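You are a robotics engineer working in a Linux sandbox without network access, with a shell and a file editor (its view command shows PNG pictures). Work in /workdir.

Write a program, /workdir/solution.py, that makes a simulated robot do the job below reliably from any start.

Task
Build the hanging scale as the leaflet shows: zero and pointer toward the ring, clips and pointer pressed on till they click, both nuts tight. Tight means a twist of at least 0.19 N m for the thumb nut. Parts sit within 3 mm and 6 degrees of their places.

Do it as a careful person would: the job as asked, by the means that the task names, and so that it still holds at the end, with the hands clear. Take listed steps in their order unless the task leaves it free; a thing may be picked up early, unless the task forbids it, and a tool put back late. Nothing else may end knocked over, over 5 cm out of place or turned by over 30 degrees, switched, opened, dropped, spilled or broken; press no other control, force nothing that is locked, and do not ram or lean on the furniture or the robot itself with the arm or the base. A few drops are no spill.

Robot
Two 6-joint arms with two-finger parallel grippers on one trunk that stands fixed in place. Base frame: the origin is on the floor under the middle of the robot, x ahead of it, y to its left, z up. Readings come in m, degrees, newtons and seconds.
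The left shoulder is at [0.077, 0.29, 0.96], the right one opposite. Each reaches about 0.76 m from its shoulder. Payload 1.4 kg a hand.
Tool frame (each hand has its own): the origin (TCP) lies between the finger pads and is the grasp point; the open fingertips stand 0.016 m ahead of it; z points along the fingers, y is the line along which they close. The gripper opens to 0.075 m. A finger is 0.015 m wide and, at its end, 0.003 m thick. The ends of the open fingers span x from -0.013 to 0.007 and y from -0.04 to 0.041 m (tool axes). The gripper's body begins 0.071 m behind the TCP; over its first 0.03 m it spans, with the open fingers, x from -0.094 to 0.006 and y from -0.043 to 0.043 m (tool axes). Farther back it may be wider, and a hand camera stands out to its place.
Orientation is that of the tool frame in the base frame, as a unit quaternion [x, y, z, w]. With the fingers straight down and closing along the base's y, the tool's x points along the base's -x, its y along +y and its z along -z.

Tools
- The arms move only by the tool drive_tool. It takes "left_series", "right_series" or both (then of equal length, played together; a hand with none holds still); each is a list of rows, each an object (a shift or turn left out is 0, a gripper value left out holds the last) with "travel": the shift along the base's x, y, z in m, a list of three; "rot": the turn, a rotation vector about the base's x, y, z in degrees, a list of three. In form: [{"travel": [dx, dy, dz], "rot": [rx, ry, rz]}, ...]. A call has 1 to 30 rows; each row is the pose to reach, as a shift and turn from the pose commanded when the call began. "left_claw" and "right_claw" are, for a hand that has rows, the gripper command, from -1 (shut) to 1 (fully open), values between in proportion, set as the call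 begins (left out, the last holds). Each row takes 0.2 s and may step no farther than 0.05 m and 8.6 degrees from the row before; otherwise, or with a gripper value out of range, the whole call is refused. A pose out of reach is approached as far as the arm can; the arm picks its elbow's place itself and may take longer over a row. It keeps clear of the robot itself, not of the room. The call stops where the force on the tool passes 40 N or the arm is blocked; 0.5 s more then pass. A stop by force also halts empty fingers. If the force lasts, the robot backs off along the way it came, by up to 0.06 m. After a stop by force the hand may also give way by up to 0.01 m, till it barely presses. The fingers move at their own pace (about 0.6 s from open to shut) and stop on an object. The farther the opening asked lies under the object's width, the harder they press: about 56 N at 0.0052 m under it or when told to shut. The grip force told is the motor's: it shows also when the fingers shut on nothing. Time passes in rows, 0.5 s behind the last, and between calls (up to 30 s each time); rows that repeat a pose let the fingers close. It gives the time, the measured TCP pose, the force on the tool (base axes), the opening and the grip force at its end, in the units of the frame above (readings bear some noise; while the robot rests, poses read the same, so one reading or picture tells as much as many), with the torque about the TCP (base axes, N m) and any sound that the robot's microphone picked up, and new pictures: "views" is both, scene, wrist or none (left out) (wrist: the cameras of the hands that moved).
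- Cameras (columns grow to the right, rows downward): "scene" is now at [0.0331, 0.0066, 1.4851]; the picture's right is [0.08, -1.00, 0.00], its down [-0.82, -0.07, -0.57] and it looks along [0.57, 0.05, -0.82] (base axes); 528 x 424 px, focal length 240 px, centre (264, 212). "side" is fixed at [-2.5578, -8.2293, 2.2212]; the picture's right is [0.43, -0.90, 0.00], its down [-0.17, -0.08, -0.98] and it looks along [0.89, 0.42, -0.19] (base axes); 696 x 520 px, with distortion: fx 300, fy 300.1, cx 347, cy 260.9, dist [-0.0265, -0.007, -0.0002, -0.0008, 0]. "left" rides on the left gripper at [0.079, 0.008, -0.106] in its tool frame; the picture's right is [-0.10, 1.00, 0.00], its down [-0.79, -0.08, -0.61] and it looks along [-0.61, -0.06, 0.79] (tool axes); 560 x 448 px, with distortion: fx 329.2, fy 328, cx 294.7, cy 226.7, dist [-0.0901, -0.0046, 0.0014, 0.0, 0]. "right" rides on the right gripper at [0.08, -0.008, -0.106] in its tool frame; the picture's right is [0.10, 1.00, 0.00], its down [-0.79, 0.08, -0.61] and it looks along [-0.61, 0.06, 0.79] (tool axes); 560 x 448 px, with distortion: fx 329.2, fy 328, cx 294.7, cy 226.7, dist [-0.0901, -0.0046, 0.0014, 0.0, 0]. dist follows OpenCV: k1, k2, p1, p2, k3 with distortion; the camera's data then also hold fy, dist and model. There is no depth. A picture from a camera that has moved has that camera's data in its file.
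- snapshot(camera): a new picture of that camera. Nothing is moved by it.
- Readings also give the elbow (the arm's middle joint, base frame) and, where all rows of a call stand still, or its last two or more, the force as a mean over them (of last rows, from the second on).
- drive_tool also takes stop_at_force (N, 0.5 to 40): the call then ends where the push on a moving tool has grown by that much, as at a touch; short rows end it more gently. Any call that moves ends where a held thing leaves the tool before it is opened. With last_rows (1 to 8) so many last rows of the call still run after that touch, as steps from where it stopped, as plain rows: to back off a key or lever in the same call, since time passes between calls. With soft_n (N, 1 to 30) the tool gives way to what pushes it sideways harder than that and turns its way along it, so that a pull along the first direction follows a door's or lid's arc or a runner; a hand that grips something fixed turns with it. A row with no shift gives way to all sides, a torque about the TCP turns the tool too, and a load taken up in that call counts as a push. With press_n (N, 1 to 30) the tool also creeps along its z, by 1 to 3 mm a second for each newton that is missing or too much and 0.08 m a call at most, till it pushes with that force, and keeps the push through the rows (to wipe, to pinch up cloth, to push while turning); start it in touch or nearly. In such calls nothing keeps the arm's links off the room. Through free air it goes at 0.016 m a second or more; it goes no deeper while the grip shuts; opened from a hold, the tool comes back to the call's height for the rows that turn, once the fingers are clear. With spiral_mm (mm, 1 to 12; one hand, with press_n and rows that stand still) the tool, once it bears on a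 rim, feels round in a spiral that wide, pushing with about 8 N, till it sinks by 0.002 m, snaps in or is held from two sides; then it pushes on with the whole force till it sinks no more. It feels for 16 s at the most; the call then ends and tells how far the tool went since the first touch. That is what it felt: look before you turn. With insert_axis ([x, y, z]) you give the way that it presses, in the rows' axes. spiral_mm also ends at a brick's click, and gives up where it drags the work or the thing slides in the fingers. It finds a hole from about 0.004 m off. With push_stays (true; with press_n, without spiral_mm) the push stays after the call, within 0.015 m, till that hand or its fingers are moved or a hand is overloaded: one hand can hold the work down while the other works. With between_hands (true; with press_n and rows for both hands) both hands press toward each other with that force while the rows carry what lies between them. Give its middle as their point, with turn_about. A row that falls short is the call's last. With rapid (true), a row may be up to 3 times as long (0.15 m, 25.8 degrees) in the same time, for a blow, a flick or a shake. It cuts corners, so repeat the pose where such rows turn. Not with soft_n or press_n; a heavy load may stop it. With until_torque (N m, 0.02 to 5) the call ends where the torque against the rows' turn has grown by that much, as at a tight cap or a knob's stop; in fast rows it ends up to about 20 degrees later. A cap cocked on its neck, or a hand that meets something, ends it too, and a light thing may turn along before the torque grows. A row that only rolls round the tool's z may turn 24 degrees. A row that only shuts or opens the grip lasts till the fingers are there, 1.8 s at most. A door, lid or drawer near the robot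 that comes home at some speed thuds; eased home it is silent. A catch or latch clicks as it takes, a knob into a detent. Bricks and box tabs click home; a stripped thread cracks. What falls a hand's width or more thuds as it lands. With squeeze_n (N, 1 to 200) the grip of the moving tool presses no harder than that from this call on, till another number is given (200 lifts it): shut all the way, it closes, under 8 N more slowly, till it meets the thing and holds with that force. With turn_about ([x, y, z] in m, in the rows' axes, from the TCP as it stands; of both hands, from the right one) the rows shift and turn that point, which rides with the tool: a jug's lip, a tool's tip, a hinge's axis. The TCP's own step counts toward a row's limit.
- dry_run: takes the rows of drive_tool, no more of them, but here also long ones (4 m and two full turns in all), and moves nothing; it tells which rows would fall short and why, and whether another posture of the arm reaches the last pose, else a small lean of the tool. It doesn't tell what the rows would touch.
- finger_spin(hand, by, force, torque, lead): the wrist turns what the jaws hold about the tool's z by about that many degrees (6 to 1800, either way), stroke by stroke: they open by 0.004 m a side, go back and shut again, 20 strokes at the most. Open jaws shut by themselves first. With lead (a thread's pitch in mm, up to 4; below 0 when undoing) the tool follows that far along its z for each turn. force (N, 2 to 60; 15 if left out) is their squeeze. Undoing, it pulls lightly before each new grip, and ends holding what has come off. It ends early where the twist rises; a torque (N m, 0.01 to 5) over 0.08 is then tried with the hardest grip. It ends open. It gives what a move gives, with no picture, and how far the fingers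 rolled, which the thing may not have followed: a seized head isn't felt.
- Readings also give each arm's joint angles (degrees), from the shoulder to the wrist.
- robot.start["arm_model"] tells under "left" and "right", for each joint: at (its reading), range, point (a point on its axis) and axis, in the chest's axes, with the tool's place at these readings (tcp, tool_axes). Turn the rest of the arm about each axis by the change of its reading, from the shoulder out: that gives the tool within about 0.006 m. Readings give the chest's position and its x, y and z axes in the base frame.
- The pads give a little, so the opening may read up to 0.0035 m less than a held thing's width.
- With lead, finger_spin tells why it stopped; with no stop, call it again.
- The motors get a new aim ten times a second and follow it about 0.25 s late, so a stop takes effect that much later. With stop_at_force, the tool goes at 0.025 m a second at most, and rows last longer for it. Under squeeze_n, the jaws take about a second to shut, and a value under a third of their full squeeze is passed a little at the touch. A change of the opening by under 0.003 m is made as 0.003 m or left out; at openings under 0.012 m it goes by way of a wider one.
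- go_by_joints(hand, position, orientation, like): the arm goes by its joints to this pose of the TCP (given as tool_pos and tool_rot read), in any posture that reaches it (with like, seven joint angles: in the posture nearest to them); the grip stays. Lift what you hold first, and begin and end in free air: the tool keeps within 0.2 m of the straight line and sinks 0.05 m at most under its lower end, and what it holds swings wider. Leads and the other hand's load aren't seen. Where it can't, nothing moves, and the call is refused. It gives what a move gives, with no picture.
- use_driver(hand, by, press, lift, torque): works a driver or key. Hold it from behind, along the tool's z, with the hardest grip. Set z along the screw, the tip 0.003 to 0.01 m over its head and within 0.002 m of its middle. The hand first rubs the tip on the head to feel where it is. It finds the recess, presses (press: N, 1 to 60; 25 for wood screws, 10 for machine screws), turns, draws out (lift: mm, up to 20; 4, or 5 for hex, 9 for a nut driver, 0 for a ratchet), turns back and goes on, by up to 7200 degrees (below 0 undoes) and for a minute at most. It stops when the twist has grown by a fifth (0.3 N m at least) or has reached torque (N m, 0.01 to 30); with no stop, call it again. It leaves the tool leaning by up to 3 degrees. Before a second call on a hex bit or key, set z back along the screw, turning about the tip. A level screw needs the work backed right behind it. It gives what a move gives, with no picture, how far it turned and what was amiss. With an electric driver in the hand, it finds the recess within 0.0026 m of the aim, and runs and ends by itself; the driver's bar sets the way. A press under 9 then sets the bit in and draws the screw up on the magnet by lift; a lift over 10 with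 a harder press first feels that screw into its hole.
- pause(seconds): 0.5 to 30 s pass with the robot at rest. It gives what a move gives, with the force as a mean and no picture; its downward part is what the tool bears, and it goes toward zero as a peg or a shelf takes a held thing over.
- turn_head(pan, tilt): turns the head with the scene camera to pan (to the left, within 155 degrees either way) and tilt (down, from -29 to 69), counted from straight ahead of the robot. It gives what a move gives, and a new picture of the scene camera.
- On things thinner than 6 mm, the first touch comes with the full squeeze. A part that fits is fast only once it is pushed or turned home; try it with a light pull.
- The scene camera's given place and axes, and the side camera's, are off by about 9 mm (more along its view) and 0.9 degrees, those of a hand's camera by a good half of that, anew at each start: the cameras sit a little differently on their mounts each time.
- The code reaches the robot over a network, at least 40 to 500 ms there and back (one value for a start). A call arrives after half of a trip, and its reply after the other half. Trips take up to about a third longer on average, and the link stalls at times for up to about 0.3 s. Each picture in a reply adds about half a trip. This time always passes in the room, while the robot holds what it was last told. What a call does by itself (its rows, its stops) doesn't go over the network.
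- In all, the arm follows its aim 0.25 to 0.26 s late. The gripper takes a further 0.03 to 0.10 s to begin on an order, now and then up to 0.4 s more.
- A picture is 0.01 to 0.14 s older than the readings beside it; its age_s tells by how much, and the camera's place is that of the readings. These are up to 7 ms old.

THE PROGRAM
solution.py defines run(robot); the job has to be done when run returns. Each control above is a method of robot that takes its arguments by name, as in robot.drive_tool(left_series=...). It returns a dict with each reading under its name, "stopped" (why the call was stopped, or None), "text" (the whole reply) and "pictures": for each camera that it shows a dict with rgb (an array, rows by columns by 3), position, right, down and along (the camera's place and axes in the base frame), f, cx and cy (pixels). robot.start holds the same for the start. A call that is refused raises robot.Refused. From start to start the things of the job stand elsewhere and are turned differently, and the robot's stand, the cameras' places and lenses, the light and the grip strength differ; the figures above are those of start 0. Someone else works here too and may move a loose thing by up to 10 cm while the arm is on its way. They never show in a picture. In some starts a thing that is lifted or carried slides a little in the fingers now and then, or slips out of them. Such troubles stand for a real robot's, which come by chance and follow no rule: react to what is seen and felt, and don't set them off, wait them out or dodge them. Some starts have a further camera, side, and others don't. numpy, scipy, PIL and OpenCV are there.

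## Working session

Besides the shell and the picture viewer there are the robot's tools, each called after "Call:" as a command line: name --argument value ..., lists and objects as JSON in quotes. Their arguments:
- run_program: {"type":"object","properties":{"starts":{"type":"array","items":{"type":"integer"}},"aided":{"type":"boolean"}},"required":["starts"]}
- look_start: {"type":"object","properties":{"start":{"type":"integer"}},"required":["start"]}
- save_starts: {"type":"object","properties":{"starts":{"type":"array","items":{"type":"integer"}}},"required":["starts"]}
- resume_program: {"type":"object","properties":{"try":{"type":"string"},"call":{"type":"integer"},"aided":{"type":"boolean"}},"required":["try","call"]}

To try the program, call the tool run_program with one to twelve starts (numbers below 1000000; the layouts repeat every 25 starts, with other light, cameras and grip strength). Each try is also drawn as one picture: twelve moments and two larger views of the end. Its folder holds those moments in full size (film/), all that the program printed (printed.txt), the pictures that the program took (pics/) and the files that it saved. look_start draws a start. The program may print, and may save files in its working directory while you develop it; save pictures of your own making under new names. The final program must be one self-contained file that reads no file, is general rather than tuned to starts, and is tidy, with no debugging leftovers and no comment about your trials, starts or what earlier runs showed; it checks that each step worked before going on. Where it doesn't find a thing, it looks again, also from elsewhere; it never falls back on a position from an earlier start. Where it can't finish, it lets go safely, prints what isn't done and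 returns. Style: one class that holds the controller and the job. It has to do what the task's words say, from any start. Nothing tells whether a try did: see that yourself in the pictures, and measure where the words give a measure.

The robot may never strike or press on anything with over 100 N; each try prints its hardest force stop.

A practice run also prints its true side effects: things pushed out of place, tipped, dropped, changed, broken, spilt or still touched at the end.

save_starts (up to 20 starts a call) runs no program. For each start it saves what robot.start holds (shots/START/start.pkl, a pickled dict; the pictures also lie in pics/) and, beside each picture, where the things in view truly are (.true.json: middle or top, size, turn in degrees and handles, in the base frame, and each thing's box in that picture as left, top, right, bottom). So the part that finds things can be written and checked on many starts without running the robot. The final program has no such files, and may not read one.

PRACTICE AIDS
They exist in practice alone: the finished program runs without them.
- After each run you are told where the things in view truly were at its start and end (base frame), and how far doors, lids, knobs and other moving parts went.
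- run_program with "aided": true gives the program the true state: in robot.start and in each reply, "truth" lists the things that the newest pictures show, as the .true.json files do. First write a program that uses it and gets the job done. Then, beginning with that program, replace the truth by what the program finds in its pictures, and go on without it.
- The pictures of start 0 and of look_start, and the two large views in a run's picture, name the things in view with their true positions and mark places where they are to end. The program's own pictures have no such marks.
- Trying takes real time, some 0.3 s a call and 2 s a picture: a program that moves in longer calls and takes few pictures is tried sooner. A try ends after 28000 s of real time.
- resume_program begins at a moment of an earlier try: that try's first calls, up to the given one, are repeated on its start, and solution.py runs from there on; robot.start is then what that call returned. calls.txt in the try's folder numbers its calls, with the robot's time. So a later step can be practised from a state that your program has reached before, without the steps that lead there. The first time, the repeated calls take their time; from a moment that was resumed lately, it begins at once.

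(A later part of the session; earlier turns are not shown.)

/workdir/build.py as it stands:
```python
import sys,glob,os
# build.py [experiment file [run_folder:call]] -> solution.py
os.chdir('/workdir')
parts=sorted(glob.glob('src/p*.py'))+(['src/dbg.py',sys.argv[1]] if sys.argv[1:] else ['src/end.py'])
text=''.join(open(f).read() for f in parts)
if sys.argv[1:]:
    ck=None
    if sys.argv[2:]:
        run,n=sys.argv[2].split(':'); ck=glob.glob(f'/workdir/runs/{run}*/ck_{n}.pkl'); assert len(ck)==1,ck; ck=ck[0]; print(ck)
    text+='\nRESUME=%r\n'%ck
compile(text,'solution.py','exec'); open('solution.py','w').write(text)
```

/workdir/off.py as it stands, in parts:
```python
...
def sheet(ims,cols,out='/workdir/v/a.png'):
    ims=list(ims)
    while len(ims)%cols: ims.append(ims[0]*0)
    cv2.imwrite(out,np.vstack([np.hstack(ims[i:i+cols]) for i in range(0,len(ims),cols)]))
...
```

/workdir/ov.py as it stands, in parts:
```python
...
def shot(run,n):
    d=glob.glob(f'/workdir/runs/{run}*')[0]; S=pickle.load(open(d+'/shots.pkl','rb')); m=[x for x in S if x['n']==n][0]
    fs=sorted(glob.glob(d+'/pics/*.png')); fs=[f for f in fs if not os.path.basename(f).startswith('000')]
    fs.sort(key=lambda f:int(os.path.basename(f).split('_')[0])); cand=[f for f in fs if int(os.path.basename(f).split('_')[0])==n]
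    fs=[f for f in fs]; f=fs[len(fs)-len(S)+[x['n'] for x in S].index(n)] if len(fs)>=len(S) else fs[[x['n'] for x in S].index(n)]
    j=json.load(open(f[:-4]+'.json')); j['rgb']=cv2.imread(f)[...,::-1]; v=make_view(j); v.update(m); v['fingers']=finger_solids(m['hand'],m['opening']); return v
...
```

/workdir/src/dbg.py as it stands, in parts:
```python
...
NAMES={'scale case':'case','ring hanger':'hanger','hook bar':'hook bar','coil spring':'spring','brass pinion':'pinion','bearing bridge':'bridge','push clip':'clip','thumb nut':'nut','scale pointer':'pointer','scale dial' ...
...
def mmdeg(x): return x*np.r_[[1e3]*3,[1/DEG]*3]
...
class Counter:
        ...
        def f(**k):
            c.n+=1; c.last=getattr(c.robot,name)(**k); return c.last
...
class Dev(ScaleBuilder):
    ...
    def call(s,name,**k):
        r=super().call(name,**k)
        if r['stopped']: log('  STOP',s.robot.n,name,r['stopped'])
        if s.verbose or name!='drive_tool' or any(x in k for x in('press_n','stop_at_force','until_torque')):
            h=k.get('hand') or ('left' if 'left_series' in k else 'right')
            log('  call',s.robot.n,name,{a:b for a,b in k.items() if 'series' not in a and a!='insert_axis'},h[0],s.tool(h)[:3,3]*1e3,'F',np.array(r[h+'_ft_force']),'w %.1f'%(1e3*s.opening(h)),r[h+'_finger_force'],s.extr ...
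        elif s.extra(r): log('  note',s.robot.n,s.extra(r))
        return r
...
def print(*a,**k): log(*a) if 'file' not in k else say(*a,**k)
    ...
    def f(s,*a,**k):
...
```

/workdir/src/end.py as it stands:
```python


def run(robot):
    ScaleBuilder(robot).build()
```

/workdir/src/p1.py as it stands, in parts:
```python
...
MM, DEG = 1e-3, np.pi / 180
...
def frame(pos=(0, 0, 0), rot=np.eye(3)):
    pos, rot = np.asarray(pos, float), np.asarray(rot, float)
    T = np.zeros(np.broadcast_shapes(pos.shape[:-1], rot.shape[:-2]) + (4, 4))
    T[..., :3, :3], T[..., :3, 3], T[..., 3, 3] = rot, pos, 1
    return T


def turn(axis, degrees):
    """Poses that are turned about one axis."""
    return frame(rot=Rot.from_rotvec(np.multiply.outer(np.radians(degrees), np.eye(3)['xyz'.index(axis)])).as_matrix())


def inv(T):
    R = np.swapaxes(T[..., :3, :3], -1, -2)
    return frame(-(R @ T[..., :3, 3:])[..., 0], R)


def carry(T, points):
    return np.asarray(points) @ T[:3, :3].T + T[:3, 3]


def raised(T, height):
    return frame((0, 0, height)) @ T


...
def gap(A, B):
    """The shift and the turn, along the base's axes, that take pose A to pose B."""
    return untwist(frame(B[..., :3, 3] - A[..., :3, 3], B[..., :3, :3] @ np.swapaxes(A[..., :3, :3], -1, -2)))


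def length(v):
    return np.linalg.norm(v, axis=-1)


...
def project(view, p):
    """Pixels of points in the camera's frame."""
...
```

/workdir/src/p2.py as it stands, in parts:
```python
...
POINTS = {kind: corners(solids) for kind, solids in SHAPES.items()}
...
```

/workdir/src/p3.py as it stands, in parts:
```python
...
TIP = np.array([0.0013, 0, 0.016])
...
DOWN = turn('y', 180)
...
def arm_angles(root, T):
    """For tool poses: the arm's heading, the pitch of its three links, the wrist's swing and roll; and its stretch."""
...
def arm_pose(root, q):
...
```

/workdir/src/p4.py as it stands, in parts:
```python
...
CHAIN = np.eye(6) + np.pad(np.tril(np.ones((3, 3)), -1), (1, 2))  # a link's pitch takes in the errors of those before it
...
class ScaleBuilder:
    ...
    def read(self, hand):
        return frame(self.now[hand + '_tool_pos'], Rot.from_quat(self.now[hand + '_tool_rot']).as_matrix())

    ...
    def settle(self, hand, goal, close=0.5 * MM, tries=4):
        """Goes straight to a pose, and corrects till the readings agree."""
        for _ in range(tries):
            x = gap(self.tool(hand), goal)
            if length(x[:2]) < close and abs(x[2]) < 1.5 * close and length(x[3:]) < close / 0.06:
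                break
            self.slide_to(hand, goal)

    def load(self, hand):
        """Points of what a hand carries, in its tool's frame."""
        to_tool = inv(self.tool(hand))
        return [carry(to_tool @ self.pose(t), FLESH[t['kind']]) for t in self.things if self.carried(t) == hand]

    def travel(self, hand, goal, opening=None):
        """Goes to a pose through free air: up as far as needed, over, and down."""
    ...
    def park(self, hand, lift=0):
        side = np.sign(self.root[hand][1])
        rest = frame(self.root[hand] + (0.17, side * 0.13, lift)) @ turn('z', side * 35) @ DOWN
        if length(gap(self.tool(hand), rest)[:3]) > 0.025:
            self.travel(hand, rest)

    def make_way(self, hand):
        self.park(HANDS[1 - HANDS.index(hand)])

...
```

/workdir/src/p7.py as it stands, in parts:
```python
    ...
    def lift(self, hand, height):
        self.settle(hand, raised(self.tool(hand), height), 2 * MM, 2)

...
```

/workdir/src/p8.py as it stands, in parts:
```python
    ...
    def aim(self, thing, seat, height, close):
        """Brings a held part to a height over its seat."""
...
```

```bash
cd /workdir && sed -n '/^def cast/,$p' src/p1.py
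```

```text
def cast(scene, rays):
    """What rays from the camera meet in a scene of (solids, pose in the camera): distance, normal, material, body."""
    dist, normal = np.full(len(rays), np.inf), np.zeros_like(rays)
    material, body = np.full(len(rays), MATERIALS.index('bench')), np.full(len(rays), -1)
    for k, (solids, T) in enumerate(scene):
        eye, local = -T[:3, 3] @ T[:3, :3], rays @ T[:3, :3]
        to, reach = np.array([s['centre'] for s in solids]) - eye, np.array([s['reach'] for s in solids])
        close = (to @ local.T) ** 2 > ((to * to).sum(1) - reach ** 2 - 1e-9)[:, None]
        for j in np.flatnonzero(close.any(1)):
            near = np.flatnonzero(close[j])
            t, n = hit_solid(solids[j], eye, local[near])
            first = t < dist[near]
            i = near[first]
            dist[i], normal[i], material[i], body[i] = t[first], n[first] @ T[:3, :3].T, solids[j]['material'], k
    return dist, normal, material, body


def outline(solids, eye, step):
    """Points and directions along every edge and contour of the solids as seen from the eye, hidden or not."""
    points, ways = [], []

    def spaced(span, least):
        n = max(least, int(span / step))
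        return (np.arange(n) + 0.5) / n

    def line(a, b):
        u = spaced(length(b - a), 1)
        points.append(a + u[:, None] * (b - a))
        ways.append(np.tile(unit(b - a), (len(u), 1)))

    def spoke(s, a):
        return np.stack([np.cos(a), np.sin(a), 0 * a], -1) @ s['R'].T

    for s in solids:
        if 'planes' in s:
            for a, b in s['lines']:
                line(a, b)
            continue
        a0, a1 = (0, 2 * np.pi) if s['arc'] is None else s['arc']
        up = s['R'][:, 2] * s['half']
        for r in filter(None, (s['radius'], s['bore'])):
            a = a0 + (a1 - a0) * spaced(r * (a1 - a0), 12)
            for end in (up, -up) if s['half'] > 0.2 * MM else (up,):
                points.append(s['centre'] + end + r * spoke(s, a))
                ways.append(spoke(s, a + np.pi / 2))
        o = (eye - s['centre']) @ s['R']
        spread = np.arccos(min(1.0, s['radius'] / max(np.hypot(o[0], o[1]), 1e-9)))
        uprights = [(s['radius'], np.arctan2(o[1], o[0]) + k * spread) for k in (1, -1)]
        if s['arc'] is not None:
            uprights += [(r, a) for r in (s['radius'], s['bore']) for a in (a0, a1)]
        for r, a in uprights if s['half'] > 0.5 * MM else ():
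            foot = s['centre'] + r * spoke(s, np.float64(a))
            line(foot - up, foot + up)
    return np.vstack(points), np.vstack(ways)


# ---------------------------------------------------------------- fitting solids to the edges in a picture

HUE_FIRST = np.float32(2.0 * np.eye(3) - 1.3 / 3)  # a change of hue counts for more than a shadow


def make_view(picture):
    K = np.array([[picture['f'], 0, picture['cx']], [0, picture.get('fy', picture['f']), picture['cy']], [0, 0, 1.]])
    axes = Rot.from_matrix(np.array([picture['right'], picture['down'], picture['along']]).T).as_matrix()
    return dict(K=K, dist=np.array(picture.get('dist', np.zeros(5)), float), rgb=np.ascontiguousarray(picture['rgb']),
                read=frame(picture['position'], axes))


def per_picture(work):
    """Keeps what is worked out from a view's picture, for the latest picture only."""
    kept = [None, None]

    def result(view):
        if kept[0] is not view['rgb']:
            kept[:] = view['rgb'], work(view)
        return kept[1]
    return result


@per_picture
def tones(view):
    gain = np.float32(100.0 / max(np.percentile(view['rgb'].max(2), 70), 20))
    return np.log(cv2.GaussianBlur(np.float32(view['rgb']), (0, 0), 0.7) * gain + 25) @ HUE_FIRST


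@per_picture
def slopes(view):
    soft = cv2.GaussianBlur(tones(view), (0, 0), 1.0)
    return [cv2.copyMakeBorder(cv2.Sobel(soft, cv2.CV_32F, *d, scale=0.125), *[64] * 4, cv2.BORDER_CONSTANT) for d in ((1, 0), (0, 1))]


def project(view, p):
    """Pixels of points in the camera's frame."""
    k1, k2, p1, p2, k3 = view['dist']
    z = np.maximum(p[..., 2], 1e-3)
    x, y = p[..., 0] / z, p[..., 1] / z
    r = np.minimum(x * x + y * y, 2.0)
    g = 1 + r * (k1 + r * (k2 + r * k3))
    K = view['K']
    return np.stack([K[0, 0] * (x * g + 2 * p1 * x * y + p2 * (r + 2 * x * x)) + K[0, 2],
                     K[1, 1] * (y * g + p1 * (r + 2 * y * y) + 2 * p2 * x * y) + K[1, 2]], -1)


def rays_at(view, pixels):
    pixels, stop = np.array(pixels, float).reshape(-1, 1, 2), (cv2.TERM_CRITERIA_COUNT, 12, 0)
    xy = cv2.undistortPointsIter(pixels, view['K'], view['dist'], None, None, stop)[:, 0]
    return unit(np.c_[xy, np.ones(len(xy))])


def inside(view, p, border=4):
    uv, size = project(view, p), np.array(view['rgb'].shape[1::-1])
    return (p[..., 2] > 0.02) & (uv > border).all(-1) & (uv < size - 1 - border).all(-1)


def sample(image, pixels):
    grid = pixels.astype(np.float32)
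    return cv2.remap(image, grid[..., 0], grid[..., 1], cv2.INTER_LINEAR, borderMode=cv2.BORDER_REPLICATE)


def edges(view, solids, T, others, spacing=3.0):
    """The edges of a body that should show in a view, with the change of colour to be expected across each."""
    P, W = outline(solids, inv(T)[:3, 3], spacing * length(T[:3, 3]) / view['K'][0, 0])
    scene = [(solids, T)] + [([s for s in body if MATERIALS[s['material']] != 'glass'], pose) for body, pose in others]
    p = carry(T, P)
    keep = np.flatnonzero(inside(view, p))
    keep = keep[cast(scene, unit(p[keep]))[0] > length(p[keep]) - 0.5 * MM]
    if len(keep) < 10:
        return None
    uv = project(view, p[keep])
    across = unit(project(view, carry(T, P[keep] + 1e-4 * W[keep])) - uv)[:, ::-1] * (1, -1)
    _, normal, material, body = cast(scene, rays_at(view, np.vstack([uv - 1.2 * across, uv + 1.2 * across])))
    shade = np.where(body < 0, 1.0, 0.62 + 0.38 * np.maximum(normal @ view['read'][2, :3], -0.3))
    tone = (np.log(ALBEDO[material] * shade[:, None] * 0.8 + 25) @ HUE_FIRST).reshape(2, -1, 3)
    size = length(tone[1] - tone[0])
    own, change = body.reshape(2, -1) == 0, unit(tone[1] - tone[0])
    fold = np.equal(*material.reshape(2, -1))
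    good = (size > 0.15) & own.any(0) & ~(fold & (material[:len(fold)] == MATERIALS.index('black')))
    if good.sum() < 10:
        return None
    e = dict(P=P[keep], W=W[keep], change=change, size=size, across=across, fold=fold,
             growth=np.c_[1.0 * own[0] - own[1], np.tanh(change.sum(1) * 2)])
    return {name: values[good] for name, values in e.items()}


def find_edges(view, e, T, reach):
    """Where each expected edge lies in the picture: its normal, its offset along that (px), and its strength."""
    uv = project(view, carry(T, e['P']))
    across = unit(project(view, carry(T, e['P'] + 1e-4 * e['W'])) - uv)[:, ::-1] * (1, -1)
    s = np.arange(-reach - 1, reach + 1.01, 0.5)
    line, along = uv[:, None] + s[None, :, None] * across[:, None], across[:, None, ::-1] * (1, -1)
    profile = np.einsum('nsc,nc->ns', sum(sample(tones(view), line + k * along) for k in (-1, 0, 1)) / 3, e['change'])
    slope, s = profile[:, 2:] - profile[:, :-2], s[1:-1]
    slope = np.where(e['fold'][:, None], np.maximum(slope, -0.7 * slope), slope)
    mid = slope[:, 1:-1]
    peak = (mid >= slope[:, :-2]) & (mid > slope[:, 2:]) & (mid > 0.012)
    merit = peak * np.minimum(mid, 0.25 * e['size'][:, None]) * np.exp(-0.5 * (s[1:-1] / (0.7 * reach)) ** 2)
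    i, n = merit.argmax(1) + 1, np.arange(len(uv))
    a, b, c = slope[n, i - 1], slope[n, i], slope[n, i + 1]
    offset = s[i] + 0.25 * np.clip((a - c) / np.minimum(a - 2 * b + c, -1e-9), -1, 1)
    return across, offset, np.where(merit.max(1) > 0, b, 0)


def pose_rates(view, P, T, across):
    """How far each edge point moves along its normal (px) for a shift and a turn of the body in its own axes."""
    p = carry(T, P)
    uv = project(view, p)
    g = np.stack([((project(view, p + 1e-5 * T[:3, k]) - uv) * across).sum(1) / 1e-5 for k in range(3)], 1)
    return np.hstack([g, np.cross(P, g)])


def slide(view, e, T, reach):
    """Shifts a body in the picture, by up to reach px, to where its edges show best. Gives the pose and its merit."""
    uv = project(view, carry(T, e['P']))
    pick = slice(None, None, max(1, len(uv) // 200))
    (gx, gy), n = slopes(view), 2 * reach + 1
    total, most = np.zeros((n, n), np.float32), 0.04 + 0.05 * e['size'][pick]
    first = np.rint(uv[pick]).astype(int) + 64 - reach
    for (u, v), (nx, ny), change, cap in zip(first, e['across'][pick], e['change'][pick], most):
        total += np.clip(gx[v:v + n, u:u + n] @ np.float32(nx * change) + gy[v:v + n, u:u + n] @ np.float32(ny * change), -0.03, cap)
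    dv, du = np.array(np.unravel_index(total.argmax(), total.shape)) - reach
    a, b = rays_at(view, [uv.mean(0), uv.mean(0) + (du, dv)])
    return frame(rot=Rot.from_rotvec(np.cross(a, b)).as_matrix()) @ T, total.max() / most.sum()


def fit(view, solids, T0, spread, others=(), reaches=(5, 3, 2), search=0, start=None, spacing=3.0):
    """The pose of a body in the camera's frame from its edges, given a guess T0 with the covariance spread.

    Blur makes outlines and bright faces grow or shrink a little, so two such amounts are fitted along with the pose.
    share is the part of the expected edges that was found in place."""
    prior, T = block_diag(np.linalg.inv(spread), np.eye(2) / 0.4 ** 2), T0 if start is None else start
    lost = dict(T=T0, share=0.0, count=0, cov=spread)
    if search:
        e = edges(view, solids, T, others, spacing)
        if e is None:
            return lost
        T = slide(view, e, T, search)[0]
    for reach in reaches:
        e = edges(view, solids, T, others, spacing)
        if e is None:
            return lost
        for _ in range(2):
            across, offset, strength = find_edges(view, e, T, reach)
            J = np.c_[pose_rates(view, e['P'], T, across), e['growth']]
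            x, off = np.zeros(8), np.r_[untwist(inv(T0) @ T), 0, 0]
            for _ in range(4):
                miss = offset - J @ x
                w = np.minimum(strength / 0.08, 1) / (1 + (miss / (0.25 * reach)) ** 2) ** 2 / (0.4 * reach) ** 2
                H = J.T @ (w[:, None] * J) + prior
                x = np.linalg.solve(H, J.T @ (w * offset) - prior @ off)
            T = T @ twist(x[:6])
    good = (strength > 0.025) & (np.abs(miss) < 1.0)
    return dict(T=T, share=np.average(good, weights=np.minimum(e['size'], 0.8)), count=int(good.sum()), cov=np.linalg.inv(H)[:6, :6])
```

```bash
cd /workdir && python ov.py 037_start102 3 420 288:-:90 293:-:90 295:pinion:90 && cp v/a.png v/b1.png && python ov.py 037_start106 3 420 1470:-:90 1473:nut:90 1483:nut:90; python - <<'E'
import cv2,numpy as np
cv2.imwrite('/workdir/v/a.png',np.vstack([cv2.imread('/workdir/v/b1.png'),cv2.imread('/workdir/v/a.png')]))
E
```

```text
(no output)
```

View /workdir/v/a.png

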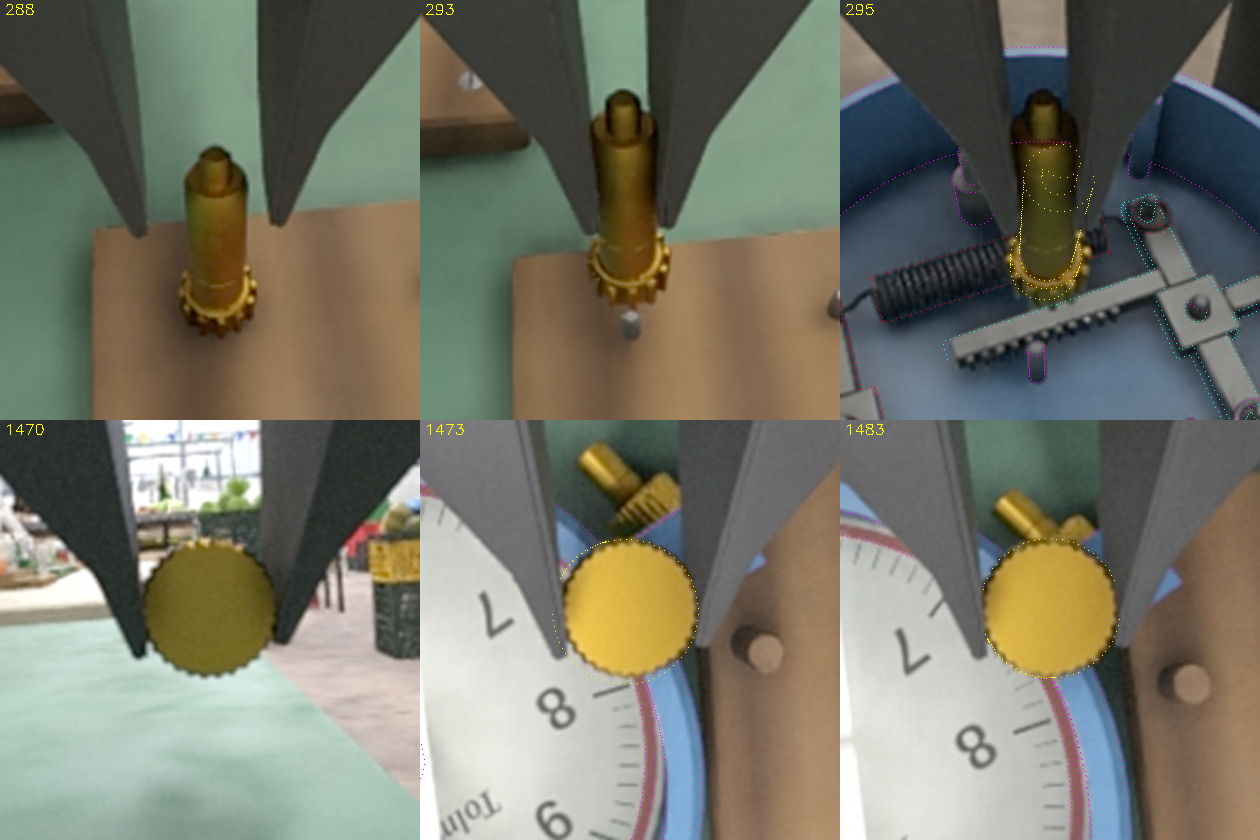

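```bash
cd /workdir && python ov.py 037_start102 3 420 285:pinion:90 288:pinion:90 293:pinion:90; python ed.py 2>&1 | head -3; cat ed.py | head -30; cat dims.py
```

```text
Traceback (most recent call last):
  File "/workdir/ed.py", line 4, in <module>
    run,cols,size=sys.argv[1],int(sys.argv[2]),int(sys.argv[3]); ims=[]
# ed.py RUN cols size n:kind[:half] ... -> v/a.png : found (green) / missed (red) edges of the best fit
import sys
src=open('/workdir/ov.py').read().split("if __name__")[0]; exec(src)
run,cols,size=sys.argv[1],int(sys.argv[2]),int(sys.argv[3]); ims=[]
for a in sys.argv[4:]:
    a=a.split(':'); v=shot(run,int(a[0])); kind=a[1]; Ci=inv(v['camera']); best={}
    for k,T,sh in v['fits']:
        if k not in best or sh>best[k][1]+.08: best[k]=(T,sh)
    T=Ci@best[kind][0]
    me=min([i for i,p in enumerate(v['poses']) if p[0]==kind],key=lambda i:length(v['poses'][i][1][:3,3]-best[kind][0][:3,3]))
    others=[(v['fingers'],inv(v['mount']))]+[(SHAPES[k],Ci@(best[k][0] if k=='case' and k in best else P)) for i,(k,P,h,se) in enumerate(v['poses']) if i!=me]
    e=edges(v,SHAPES[kind],T,others,2.); across,off,st=find_edges(v,e,T,2); uv=project(v,carry(T,e['P']))
    c=(uv.max(0)+uv.min(0))/2; half=int(a[2]) if len(a)>2 else int(np.ptp(uv,axis=0).max()/2+12); x0,y0=int(c[0])-half,int(c[1])-half
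    im=(255*(v['rgb'][...,::-1]/255.)**(1/1.5)).astype(np.uint8); im=cv2.copyMakeBorder(im,400,400,400,400,0)[y0+400:y0+400+2*half,x0+400:x0+400+2*half]
    im=cv2.resize(im,(size,size),interpolation=cv2.INTER_CUBIC); sc=size/(2*half)
    for u,n,o,g in zip(uv,across,off,st):
        p=(u-(x0,y0)+.5)*sc-.5; q=p+n*o*sc
        col=(0,255,0) if g>.025 and abs(o)<1 else (0,255,255) if g>.025 else (0,0,255)
        cv2.circle(im,tuple(np.int32(p.round())),1,col,-1)
        if col==(0,255,255): cv2.line(im,tuple(np.int32(p.round())),tuple(np.int32(q.round())),col)
    im=im[::-1,::-1].copy(); cv2.putText(im,a[0],(4,14),0,.5,(0,255,255)); ims.append(im)
sheet(ims,cols)
# dims.py: coordinate search of a part's dimensions on stored shots
exec(open('/workdir/ov.py').read().split("if __name__")[0])
def load(kind,spec):
    out=[]
    for run,ns in spec:
        for n in ns:
            v=shot(run,n); Ci=inv(v['camera']); ff=[f for f in v['fits'] if f[0]==kind]; T=ff[0][1]
            me=min([i for i,p in enumerate(v['poses']) if p[0]==kind],key=lambda i:length(v['poses'][i][1][:3,3]-T[:3,3]))
            cf=[f for f in v['fits'] if f[0]=='case']; C0=[P for k,P,_,_ in v['poses'] if k=='case'][0]; D=cf[-1][1]@inv(C0) if cf else np.eye(4)
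            v['others']=[(v['fingers'],inv(v['mount']))]+[(SHAPES[k],Ci@(D@P if k=='case' or se else P)) for i,(k,P,h,se) in enumerate(v['poses']) if i!=me]
            v['T']=T; out.append(v)
    return out
def search(views,make,p,steps,err=(2,.7,.05,2),rounds=3):
    def score(ps):
        tot=np.zeros(len(ps))
        for v in views:
            for j,q in enumerate(ps):
                S=make(*q); f=fit(v,S,inv(v['camera'])@v['T'],doubt(v['T'],*err),v['others'],(4,3,2),spacing=2.)
                e=edges(v,S,f['T'],v['others'],2.); _,o,g=find_edges(v,e,f['T'],3); tot[j]+=np.mean(np.where(g>.025,np.exp(-o**2/.72),0))
        return tot/len(views)
    p=np.array(p,float); steps=np.array(steps,float)
    for r in range(rounds):
        for i in range(len(p)):
            if steps[i]:
                ps=[p+np.eye(len(p))[i]*steps[i]*k for k in(-2,-1,0,1,2)]; sc=score(ps); p=ps[sc.argmax()]
        print(p,round(sc.max(),3)); steps*=.6
    return p
```

View /workdir/v/a.png

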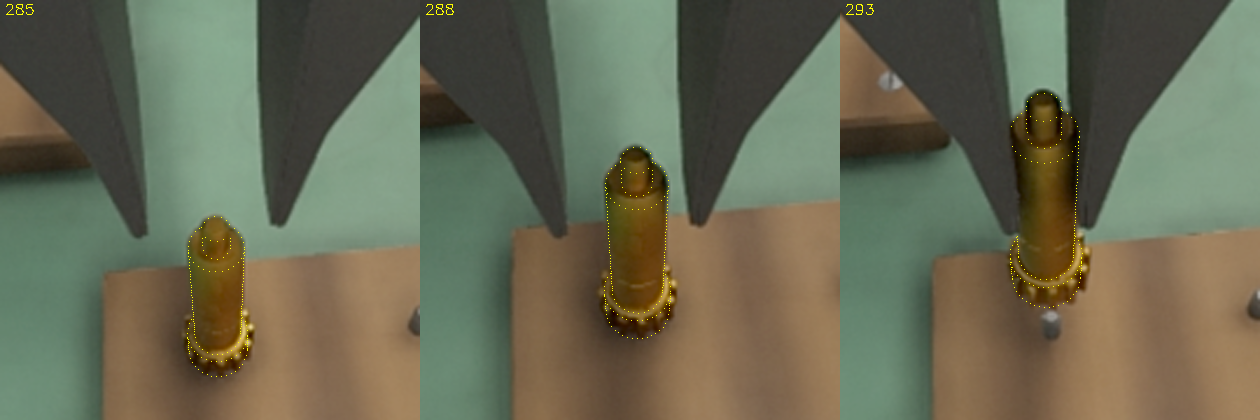

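```bash
cd /workdir && sed -n 98,107p runs/037_start103/calls.txt | cut -c1-260; cat dt.py | head -20; python ov.py 037_start103 2 600 99:- 106:-
```

```text
98 227.6 s drive_tool
99 227.7 s snapshot
100 228.7 s drive_tool
101 230.9 s drive_tool
102 235.5 s drive_tool
103 236.5 s drive_tool
104 237.5 s drive_tool
105 240.4 s drive_tool
106 240.5 s snapshot
107 245.5 s drive_tool
# dt.py RUN ck kind shots..: run spot/confirm on stored shots
import sys
exec(open('/workdir/ov.py').read().split("if __name__")[0])
def state(run,ck):
    d=pickle.load(open(glob.glob(f'/workdir/runs/{run}*/ck_{ck}.pkl')[0],'rb')); s=blank(); s.__dict__.update(d['state']); s.now=d['state']['now']; return s
if __name__=='__main__':
  run,ck,kind=sys.argv[1:4]; s=state(run,ck); ims=[]
  for n in map(int,sys.argv[4:]):
    v=shot(run,n); s.things=[dict(kind=k,T=P,hand=None,seat=None) for k,P,h,se in v['poses'] if k!=kind]; s.camera=lambda v:v['camera']; g=s.ground()
    tr=[true_pose(t) for t in v['truth'] or [] if NAMES.get(t['name'])==kind]; out=[]; items=[]
    for score,poses in s.spot(v,kind,g)[:2]:
        f=s.confirm(v,dict(kind=kind),poses,g); x=min((mmdeg(gap(T,f['T'])) for T in tr),key=length,default=np.zeros(6)); x[5]=(x[5]+90)%180-90
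        out.append('%.2f/%.2f %s'%(score,f['share'],x)); items.append((kind,f['T']))
    print(n,out); im=draw(s,v,items,size=400,centre=(280,224),half=280); 
    sg=cv2.resize(np.uint8(127+127*s.signs(v,MATERIALS[SHAPES[kind][0]['material']],())),(140,112))[::-1,::-1]; im[:112,:140]=sg[...,None]; ims.append(im)
  sheet(ims,min(4,len(ims)))
```

View /workdir/v/a.png

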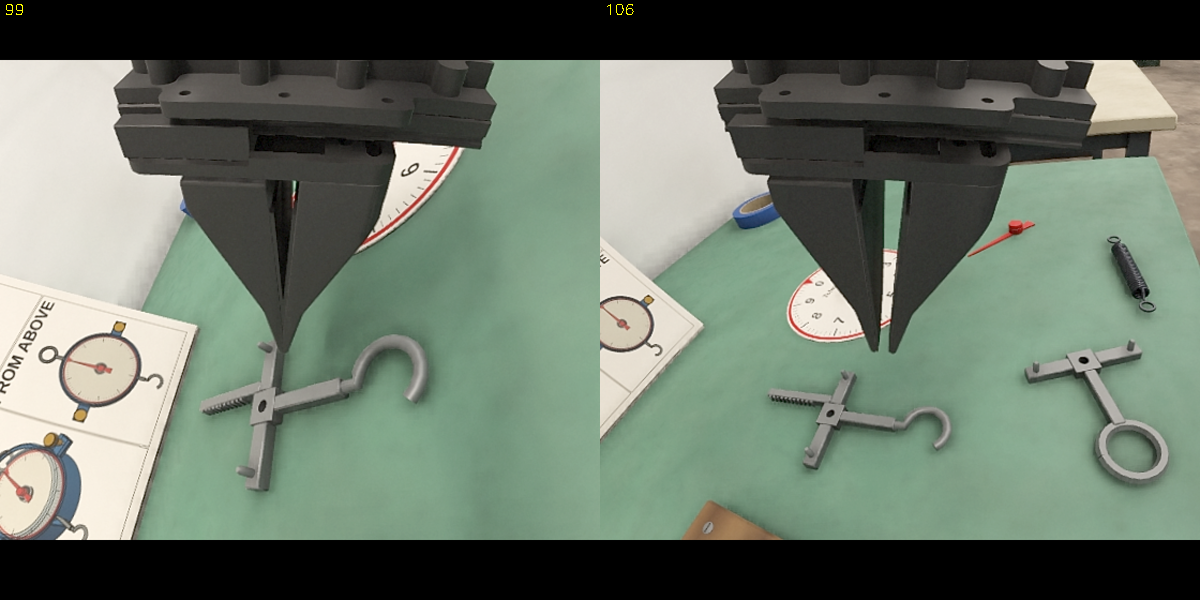

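```bash
cd /workdir && cat > exp/stiff.py <<'E'
def experiment(s):
    rng=np.random.default_rng(0); out=[]
    s.park('left'); s.park('right')
    for hand,xy,R in (('left',(0.40,0.02),turn('z',-35)@DOWN),('left',(0.42,0.45),turn('z',20)@turn('x',25)@DOWN),('right',(0.42,-0.1),turn('z',30)@turn('y',-25)@DOWN@turn('z',50))):
        T=frame((*xy,s.bench))@R@frame(-TIP)
        s.make_way(hand); s.travel(hand,raised(T,0.02),0); s.settle(hand,raised(T,0.006))
        cmd=s.read(hand); now=np.zeros(6); base=cmd
        for k in range(22):
            x=np.r_[rng.normal(0,.005,2),-rng.uniform(.012,.028),rng.normal(0,1.5*DEG,3)] if 0<k<21 else np.zeros(6)
            new=frame(base[:3,3]+x[:3],Rot.from_rotvec(x[3:]).as_matrix()@base[:3,:3]); d=gap(cmd,new)
            rows=[dict(travel=(d[:3]*u).tolist(),rot=np.degrees(d[3:]*u).tolist()) for u in (.33,.66,1,1,1)]
            r=s.call('drive_tool',**{hand+'_series':rows}); cmd=s.read(hand) if r['stopped'] else new
            out.append(dict(hand=hand,root=s.given_root[hand],cmd=cmd,read=s.read(hand),F=r[hand+'_ft_force'],M=r[hand+'_wrist_torque'],stopped=r['stopped'],set=xy))
        s.lift(hand,0.03)
    pickle.dump(out,open('stiff.pkl','wb'))
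E
python build.py exp/stiff.py 037_start104:231
```

```text
/workdir/runs/037_start104/ck_231.pkl
```

Call:
resume_program --try "runs/037_start104" --call 231 --aided true

```text
start 104: the program ran to its end; ended at 529 s after 83 calls; force stops 14, the hardest at 58 N; side effects: none; picture: runs/038_start104/film.png
truly, at the start (base frame, m): ring hanger middle [0.418, -0.323, 0.748], turned -2.0 degrees; hook bar middle [0.71, -0.263, 0.748], turned -9.0 degrees; coil spring middle [0.404, -0.101, 0.746], turned -51.0 degrees; coil spring middle [0.429, -0.173, 0.746], turned -83.0 degrees; brass pinion middle [0.47, 0.195, 0.778], turned -90.0 degrees; bearing bridge middle [0.451, 0.287, 0.759], turned -91.0 degrees; scale dial middle [0.656, -0.489, 0.745], turned -146.0 degrees; glazed cover middle [0.739, 0.328, 0.755], turned 81.0 degrees; scale pointer middle [0.434, -0.474, 0.746], turned -3.0 degrees; push clip middle [0.456, 0.018, 0.746], turned -31.0 degrees; thumb nut middle [0.408, 0.066, 0.753], turned -104.0 degrees; thumb nut middle [0.411, 0.006, 0.753], turned -111.0 degrees
truly, at the end (base frame, m): ring hanger middle [0.477, -0.234, 0.752], turned -45.0 degrees; hook bar middle [0.369, -0.341, 0.752], turned -46.0 degrees; coil spring middle [0.389, -0.273, 0.753], turned -45.0 degrees; coil spring middle [0.437, -0.323, 0.753], turned -45.0 degrees; brass pinion middle [0.47, 0.195, 0.778], turned -90.0 degrees; bearing bridge middle [0.451, 0.287, 0.759], turned -91.0 degrees; scale dial middle [0.656, -0.489, 0.745], turned -146.0 degrees; glazed cover middle [0.739, 0.328, 0.755], turned 81.0 degrees; push clip middle [0.456, 0.018, 0.746], turned -31.0 degrees; thumb nut middle [0.408, 0.066, 0.753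], turned -104.0 degrees; push clip middle [0.737, 0.069, 0.746], turned 171.0 degrees; thumb nut middle [0.437, -0.004, 0.753], turned 162.0 degrees; scale case middle [0.411, -0.299, 0.773], turned -46.0 degrees
0 views, clock 528 calls 314 cpu 1 MB 115
```

```bash
cd /workdir && cat > st.py <<'E'
exec(open('/workdir/off.py').read())
D=pickle.load(open('runs/038_start104/stiff.pkl','rb'))
def jac(root,T):
    q=arm_angles(root,T)[0]; return gap(arm_pose(root,q),arm_pose(root,q+1e-5*CHAIN.T)).T/1e-5
E_,Tq=[],[]
for d in D:
    J=jac(d['root'],d['read']); e=inv(CHAIN)@(arm_angles(d['root'],d['cmd'])[0]-arm_angles(d['root'],d['read'])[0]) if 0 else np.linalg.solve(CHAIN,arm_angles(d['root'],d['cmd'])[0]-arm_angles(d['root'],d['read'])[0])
    t=-J.T@np.r_[d['F'],d['M']]; d['e'],d['t']=e,t
np.set_printoptions(precision=2)
for st in dict.fromkeys(d['set'] for d in D):
    S=[d for d in D if d['set']==st and not d['stopped']]; e=np.array([d['e'] for d in S]); t=np.array([d['t'] for d in S])
    fit_=[np.polyfit(e[:,j],t[:,j],1) for j in range(6)]
    print(st,len(S),'kp',np.array([f[0] for f in fit_]),'off',np.array([f[1] for f in fit_]),'res',np.array([np.std(t[:,j]-np.polyval(fit_[j],e[:,j])) for j in range(6)]),'sd',t.std(0))
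    print('   free',S[0]['F'],np.degrees(S[0]['e']),S[-1]['F'],np.degrees(S[-1]['e']))
for d in D[:8]: print(mmdeg(gap(d['read'],d['cmd'])),d['F'],d['M'],d['stopped'] and d['stopped'][:30])
E
python st.py
```

```text
(0.4, 0.02) 22 kp [253.16 333.76 154.83  17.9   14.91   8.99] off [ 0.45 -0.98 -1.86  0.42  0.05  0.07] res [0.36 1.53 1.63 0.8  0.12 0.05] sd [0.65 3.51 2.04 0.9  0.27 0.11]
   free [0.5, -0.1, 3.0] [ 0.01  0.    0.05 -0.05 -0.    0.01] [3.6, -2.5, -2.1] [-0.15  0.39  0.   -0.47  0.22 -0.14]
(0.42, 0.45) 22 kp [268.27 398.93 221.05  11.05  12.34   9.97] off [ 0.49  0.32 -1.86  0.28 -0.11 -0.1 ] res [0.47 1.27 1.26 0.6  0.17 0.05] sd [1.42 3.29 2.09 0.67 0.29 0.13]
   free [-1.1, -0.7, 0.9] [-0.03 -0.    0.03 -0.04 -0.   -0.03] [-4.5, 0.2, 0.8] [-0.24 -0.13  0.22 -0.37  0.93 -0.32]
(0.42, -0.1) 8 kp [249.97 243.21 300.63  16.17  13.72  10.21] off [ 1.22 -4.64 -2.09 -0.33  0.04 -0.06] res [0.59 1.97 0.99 0.36 0.13 0.07] sd [1.05 3.75 1.13 0.46 0.35 0.17]
   free [-0.7, -0.8, 2.8] [ 0.02  0.03  0.06 -0.08 -0.01  0.02] [2.8, 0.4, 1.7] [-0.24  0.96 -0.15 -0.21  0.08 -0.05]
[0.1 0.  0.2 0.  0.  0. ] [0.5, -0.1, 3.0] [0.0, 0.0, -0.05] None
[ 7.33 -3.06 -4.46 -0.6  -1.64  0.29] [-3.7, 0.8, 9.9] [0.02, -0.06, -0.07] None
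[ 12.52   0.14 -11.2    0.28  -3.14  -0.22] [-3.1, -1.4, 19.7] [0.27, 0.17, -0.05] None
[ -0.43  -2.09 -13.67  -0.12  -0.05  -0.08] [1.5, 0.5, 24.4] [0.21, 0.25, 0.06] None
[ 8.46  2.31 -4.55  1.04 -2.23  0.41] [-8.1, 2.8, 9.6] [0.04, -0.03, -0.06] None
[ 11.62  -3.23 -16.96  -0.98  -2.78  -0.15] [-4.6, 1.4, 27.5] [0.09, -0.12, -0.02] None
[ 3.65 -1.35 -5.96 -0.13 -1.06  0.41] [-4.5, 4.2, 11.3] [-0.1, 0.02, -0.04] None
[  5.63  -3.05 -15.94  -0.45  -1.75   1.2 ] [-2.1, 1.0, 27.9] [-0.03, 0.06, -0.12] None
```

```bash
cd /workdir
cat > cl.py <<'E'
# cl.py kind maxdist cols RUN.. : crops of a kind by truth, labelled with tilt
import sys
exec(open('/workdir/ov.py').read().split("if __name__")[0])
kind,far,cols=sys.argv[1],float(sys.argv[2]),int(sys.argv[3]); ims=[]
for run in sys.argv[4:]:
    S=pickle.load(open(glob.glob(f'/workdir/runs/{run}*')[0]+'/shots.pkl','rb')); seen={}
    for m in S:
        if not m['hand'] or any(h for k,T,h,se in m['poses']): continue
        for t in m['truth'] or []:
            if NAMES.get(t['name'])!=kind: continue
            p=carry(inv(m['camera']),np.array(t['centre'])); key=(tuple(np.round(t['centre'],2)),t['tilt']//20)
            if length(p)<far and seen.get(key,0)<2 and abs(p[1]/p[2])<.6 and abs(p[0]/p[2])<.7:
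                seen[key]=seen.get(key,0)+1; v=shot(run,m['n']); u=project(v,p); h=int(329*np.ptp(POINTS[kind],axis=0).max()*1.0/length(p))
                im=cv2.getRectSubPix(v['rgb'][...,::-1].copy(),(2*h,2*h),tuple(u)); im=cv2.resize(np.uint8(255*(im/255.)**.5),(150,150),interpolation=cv2.INTER_CUBIC)[::-1,::-1].copy()
                cv2.putText(im,'%s %d t%d d%d'%(run[-2:],m['n'],t['tilt'],length(p)*1e3),(2,12),0,.4,(0,255,255)); ims.append(im)
sheet(ims[:cols*5],cols)
E
python cl.py clip .25 8 037_start106 037_start101 028_start0 027_start0
```

```text
(no output)
```

View /workdir/v/a.png

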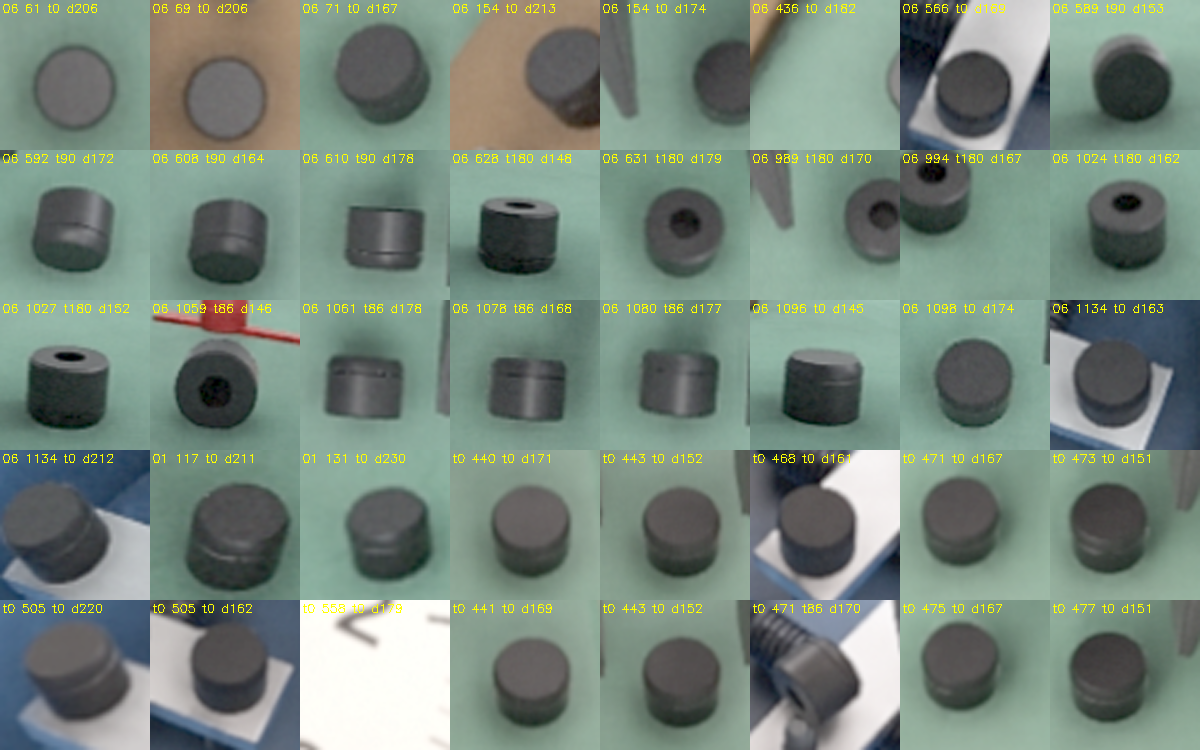

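```bash
cd /workdir && python lg.py 037_start105 'draw_near' 'seek hook' -v | cut -c1-200; python ov.py 037_start105 2 600 '146:hook bar:170' '157:hook bar:170'; cat off.py t4.py
```

```text
== 037_start105

> draw_near hook bar [call 144]
 see #146 r hook bar 0.79 373 [6.7 3.2 0.6 -0.2 -0.2 -1 ]
 call 148 {5} r [727 -231.9 757.7] F [-6.9 -1.3 5.5] w 0.0 41.9 
 call 149 {5} r [655.6 -328.1 744.6] F [7.9 6.7 4.8] w 0.0 42.5 
> seek hook bar [call 151]
import os,glob,json,sys
_cwd=os.getcwd()
exec(''.join(open(f).read() for f in sorted(glob.glob('/workdir/src/p*.py')))+open('/workdir/src/dbg.py').read().replace("open('log.txt', 'w')","sys.stdout"))
def unpack(v):
    v=dict(v); rgb=cv2.imdecode(v['rgb'],-1); R=v['read']
    w=make_view(dict(f=v['K'][0,0],fy=v['K'][1,1],cx=v['K'][0,2],cy=v['K'][1,2],dist=v['dist'],rgb=rgb,position=R[:3,3],right=R[:3,0],down=R[:3,1],along=R[:3,2]))
    return dict(v,**w,fingers=v['hand'] and finger_solids(v['hand'],v['opening']))
_G={}
def blank(cls=None):
    s=object.__new__(cls or ScaleBuilder)
    if not _G: _G.update({k:make_grasps(k) for k in PINCHES})
    s.grasps=_G; s.seats={}; s.views=[]; s.edge=np.float32(CHART[[0,0,-1,-1],[0,-1,-1,0]]); s.tall=np.zeros(MAP_SIZE,bool); s.top,s.unseen=np.ones((2,*CHART.shape[:2]),bool); s.counts={m:np.zeros(CHART.shape[:2]) for m in('bench','wood','paper')}; return s
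def survey(run,views=True):
    d=pickle.load(open(f'/workdir/runs/{run}/survey.pkl','rb')); s=blank(); s.__dict__.update(d['state'])
    if 'given_root' not in d['state']:
        s.given_root=dict(s.root)
        if s.sightings: s.calibrate(); s.calibrate()
    if views: s.views=[dict(unpack(v),n=i) for i,v in enumerate(d['views'])]
    return s
def truth(start):
    out=[]
    for f in glob.glob(f'/workdir/shots/{start%25}/pics/*.true.json')+glob.glob(f'/workdir/extra/{start%25}.json'):
        d=json.load(open(f))
        for t in d['things'] if isinstance(d,dict) else d:
            if not any(u['name']==t['name'] and u['centre']==t['centre'] for u in out): out.append(t)
    return out
def draw(s,v,items,scale=1,gamma=1.4,centre=None,half=None,size=None):
    """items: (kind or solids, world pose)"""
    im=(255*(v['rgb'][...,::-1]/255.)**(1/gamma)).astype(np.uint8); Ci=inv(v['camera'] if 'camera' in v else s.camera(v)); pts=[]
    items=[(SHAPES[k] if isinstance(k,str) else k,Ci@T) for k,T in items]
    for k,(solids,T) in enumerate(items):
        e=edges(v,solids,T,[it for j,it in enumerate(items) if j!=k]+[(v['fingers'],inv(s.mount[v['hand']]))],2.)
        pts.append(project(v,carry(T,e['P'])) if e else np.zeros((0,2)))
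    x0=y0=0
    if size:
        if centre is None:
            p=pts[0] if len(pts[0]) else np.array([[0,0],[560,448]]); centre=(p.max(0)+p.min(0))/2; half=half or int((p.max(0)-p.min(0)).max()/2+15)
        x0,y0=int(centre[0])-half,int(centre[1])-half
        im=cv2.copyMakeBorder(im,400,400,400,400,0)[y0+400:y0+400+2*half,x0+400:x0+400+2*half]; scale=size/(2*half)
        im=cv2.resize(im,(size,size),interpolation=cv2.INTER_CUBIC)
    else: im=cv2.resize(im,None,fx=scale,fy=scale,interpolation=cv2.INTER_CUBIC if scale>=1 else cv2.INTER_AREA)
    for k,uv in enumerate(pts):
        for u in ((uv-(x0,y0)+0.5)*scale-0.5).round().astype(int):
            if 0<=u[0]<im.shape[1] and 0<=u[1]<im.shape[0]: im[u[1],u[0]]=[(0,255,255),(255,0,255),(0,0,255),(255,255,0)][min(k,1+k%3)]
    return im[::-1,::-1].copy()
def sheet(ims,cols,out='/workdir/v/a.png'):
    ims=list(ims)
    while len(ims)%cols: ims.append(ims[0]*0)
    cv2.imwrite(out,np.vstack([np.hstack(ims[i:i+cols]) for i in range(0,len(ims),cols)]))
def ortho(s,v,z,x0,x1,y0,y1,res,T=np.eye(4)):
    xs=np.arange(x1,x0,-res); ys=np.arange(y1,y0,-res); X,Y=np.meshgrid(xs,ys,indexing='ij')
    p=carry(inv(s.camera(v))@T,np.stack([X,Y,0*X+z],-1)); im=sample(v['rgb'],project(v,p))*inside(v,p,0)[...,None]
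    im=(255*(im[...,::-1]/255.)**(1/1.4)).astype(np.uint8).copy(); return im
def gridlines(im,x0,x1,y0,y1,res,step):
    for x in np.arange(np.ceil(x0/step)*step,x1,step):
        i=int(round((x1-x)/res)); im[min(i,len(im)-1),::3]=255; cv2.putText(im,'%d'%round(x*1e3),(0,i),0,.35,(0,255,255))
    for y in np.arange(np.ceil(y0/step)*step,y1,step):
        j=int(round((y1-y)/res)); im[::3,min(j,im.shape[1]-1)]=255; cv2.putText(im,'%d'%round(y*1e3),(j,10),0,.35,(0,255,255))
    return im
def mapimg(s,scale=.4):
    H=height_map([(SHAPES[t['kind']],s.pose(t)) for t in s.things],s.bench); im=np.stack([np.clip((H-s.bench)*3000+(H>s.bench+1e-4)*90,0,255)]*3,-1).astype(np.uint8)
    up=lambda m,k: cv2.resize(np.uint8(m)*k,MAP_SIZE[::-1],interpolation=cv2.INTER_NEAREST)
    im[...,1]|=up(s.counts['bench']>.5,60); im[...,2]|=up(s.counts['paper']>.5+s.counts['bench'],100); im[...,0]|=np.uint8(s.tall)*150
    cv2.polylines(im,[((s.edge[:,0]-MAP_CORNER)/CELL)[:,::-1].astype(np.int32)],True,(0,255,255),2)
    return cv2.resize(im[250:,:][::-1,::-1],None,fx=scale,fy=scale,interpolation=cv2.INTER_AREA)

EXTRA={4:(.70,.04),7:(.569,.222),18:(.65,.235)}
def synth(start):
    """planner state from the truth"""
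    s=survey('016_start0',False); TT=truth(start); s.things=[]; s.bench=.74
    for h in HANDS: s.root[h]=s.given_root[h]; s.offsets[h]=np.zeros(6)
    pin=[t for t in TT if t['name']=='brass pinion'][0]['centre']; C=frame((pin[0]+.105,pin[1]-.195,.758))@turn('z',-90)
    s.add('case',C); s.add('cradle',raised(C,-.018)); s.add('board',frame((-.135,.303,-.018))@C); s.home=C
    for t in TT:
        k=NAMES.get(t['name'])
        if k and k!='case':
            T=true_pose(t)
            if k=='nut' and t['centre'][2]<.763: T=frame(t['centre'])@turn('z',t['yaw']-90)@turn('x',90)@frame((0,0,-.0165))
            if k not in('bridge','nut','pinion') and T[2,3]<.744: T[2,3]=.74
            s.add(k,T)
    if start%25 in EXTRA and len(s.all('clip'))<2: s.add('clip',frame((*EXTRA[start%25],.74)))
    s.top=(CHART[...,0]>C[0,3]-.245)&(CHART[...,0]<C[0,3]+.55)&(np.abs(CHART[...,1]-C[1,3])<.72)
    X,Y=np.meshgrid(np.arange(MAP_SIZE[0])*CELL+MAP_CORNER[0],np.arange(MAP_SIZE[1])*CELL+MAP_CORNER[1],indexing='ij')
    s.tall=(X>C[0,3]+.24)&(np.abs(Y-C[1,3]+.05)<.2); s.edge=cv2.convexHull(np.float32(CHART[s.top])); s.counts={'bench':s.top*1.,'wood':s.top*0.,'paper':s.top*0.}
    return s
exec(open('/workdir/off.py').read())
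for L in map(int,sys.argv[1:]):
    s=synth(L); s.site=None; s.bare=s.top; t=time.time()
    try: T=s.work_spot(ORDER)
    except Exception as e: print(L,e); continue
    print(L,'home',s.home[:2,3]*1e3,'spot',T[:2,3]*1e3,round(heading(T)),'spin',[round(s.spinning(i,T[None]).min(),1) for i in (0,1)],'seat',np.array([s.seating(k,i,T[None]).min() for k,i in ORDER]).round().astype(int),'over %.0f'%max(1e3*(s.home[0,3]-.245-(T@S)[0,3]) for S in SEATS['nut']),'clear',[t['kind'] for t in s.loose() if s.in_the_way(t,T[None])[0]],'%.0fs'%(time.time()-t),flush=True)
```

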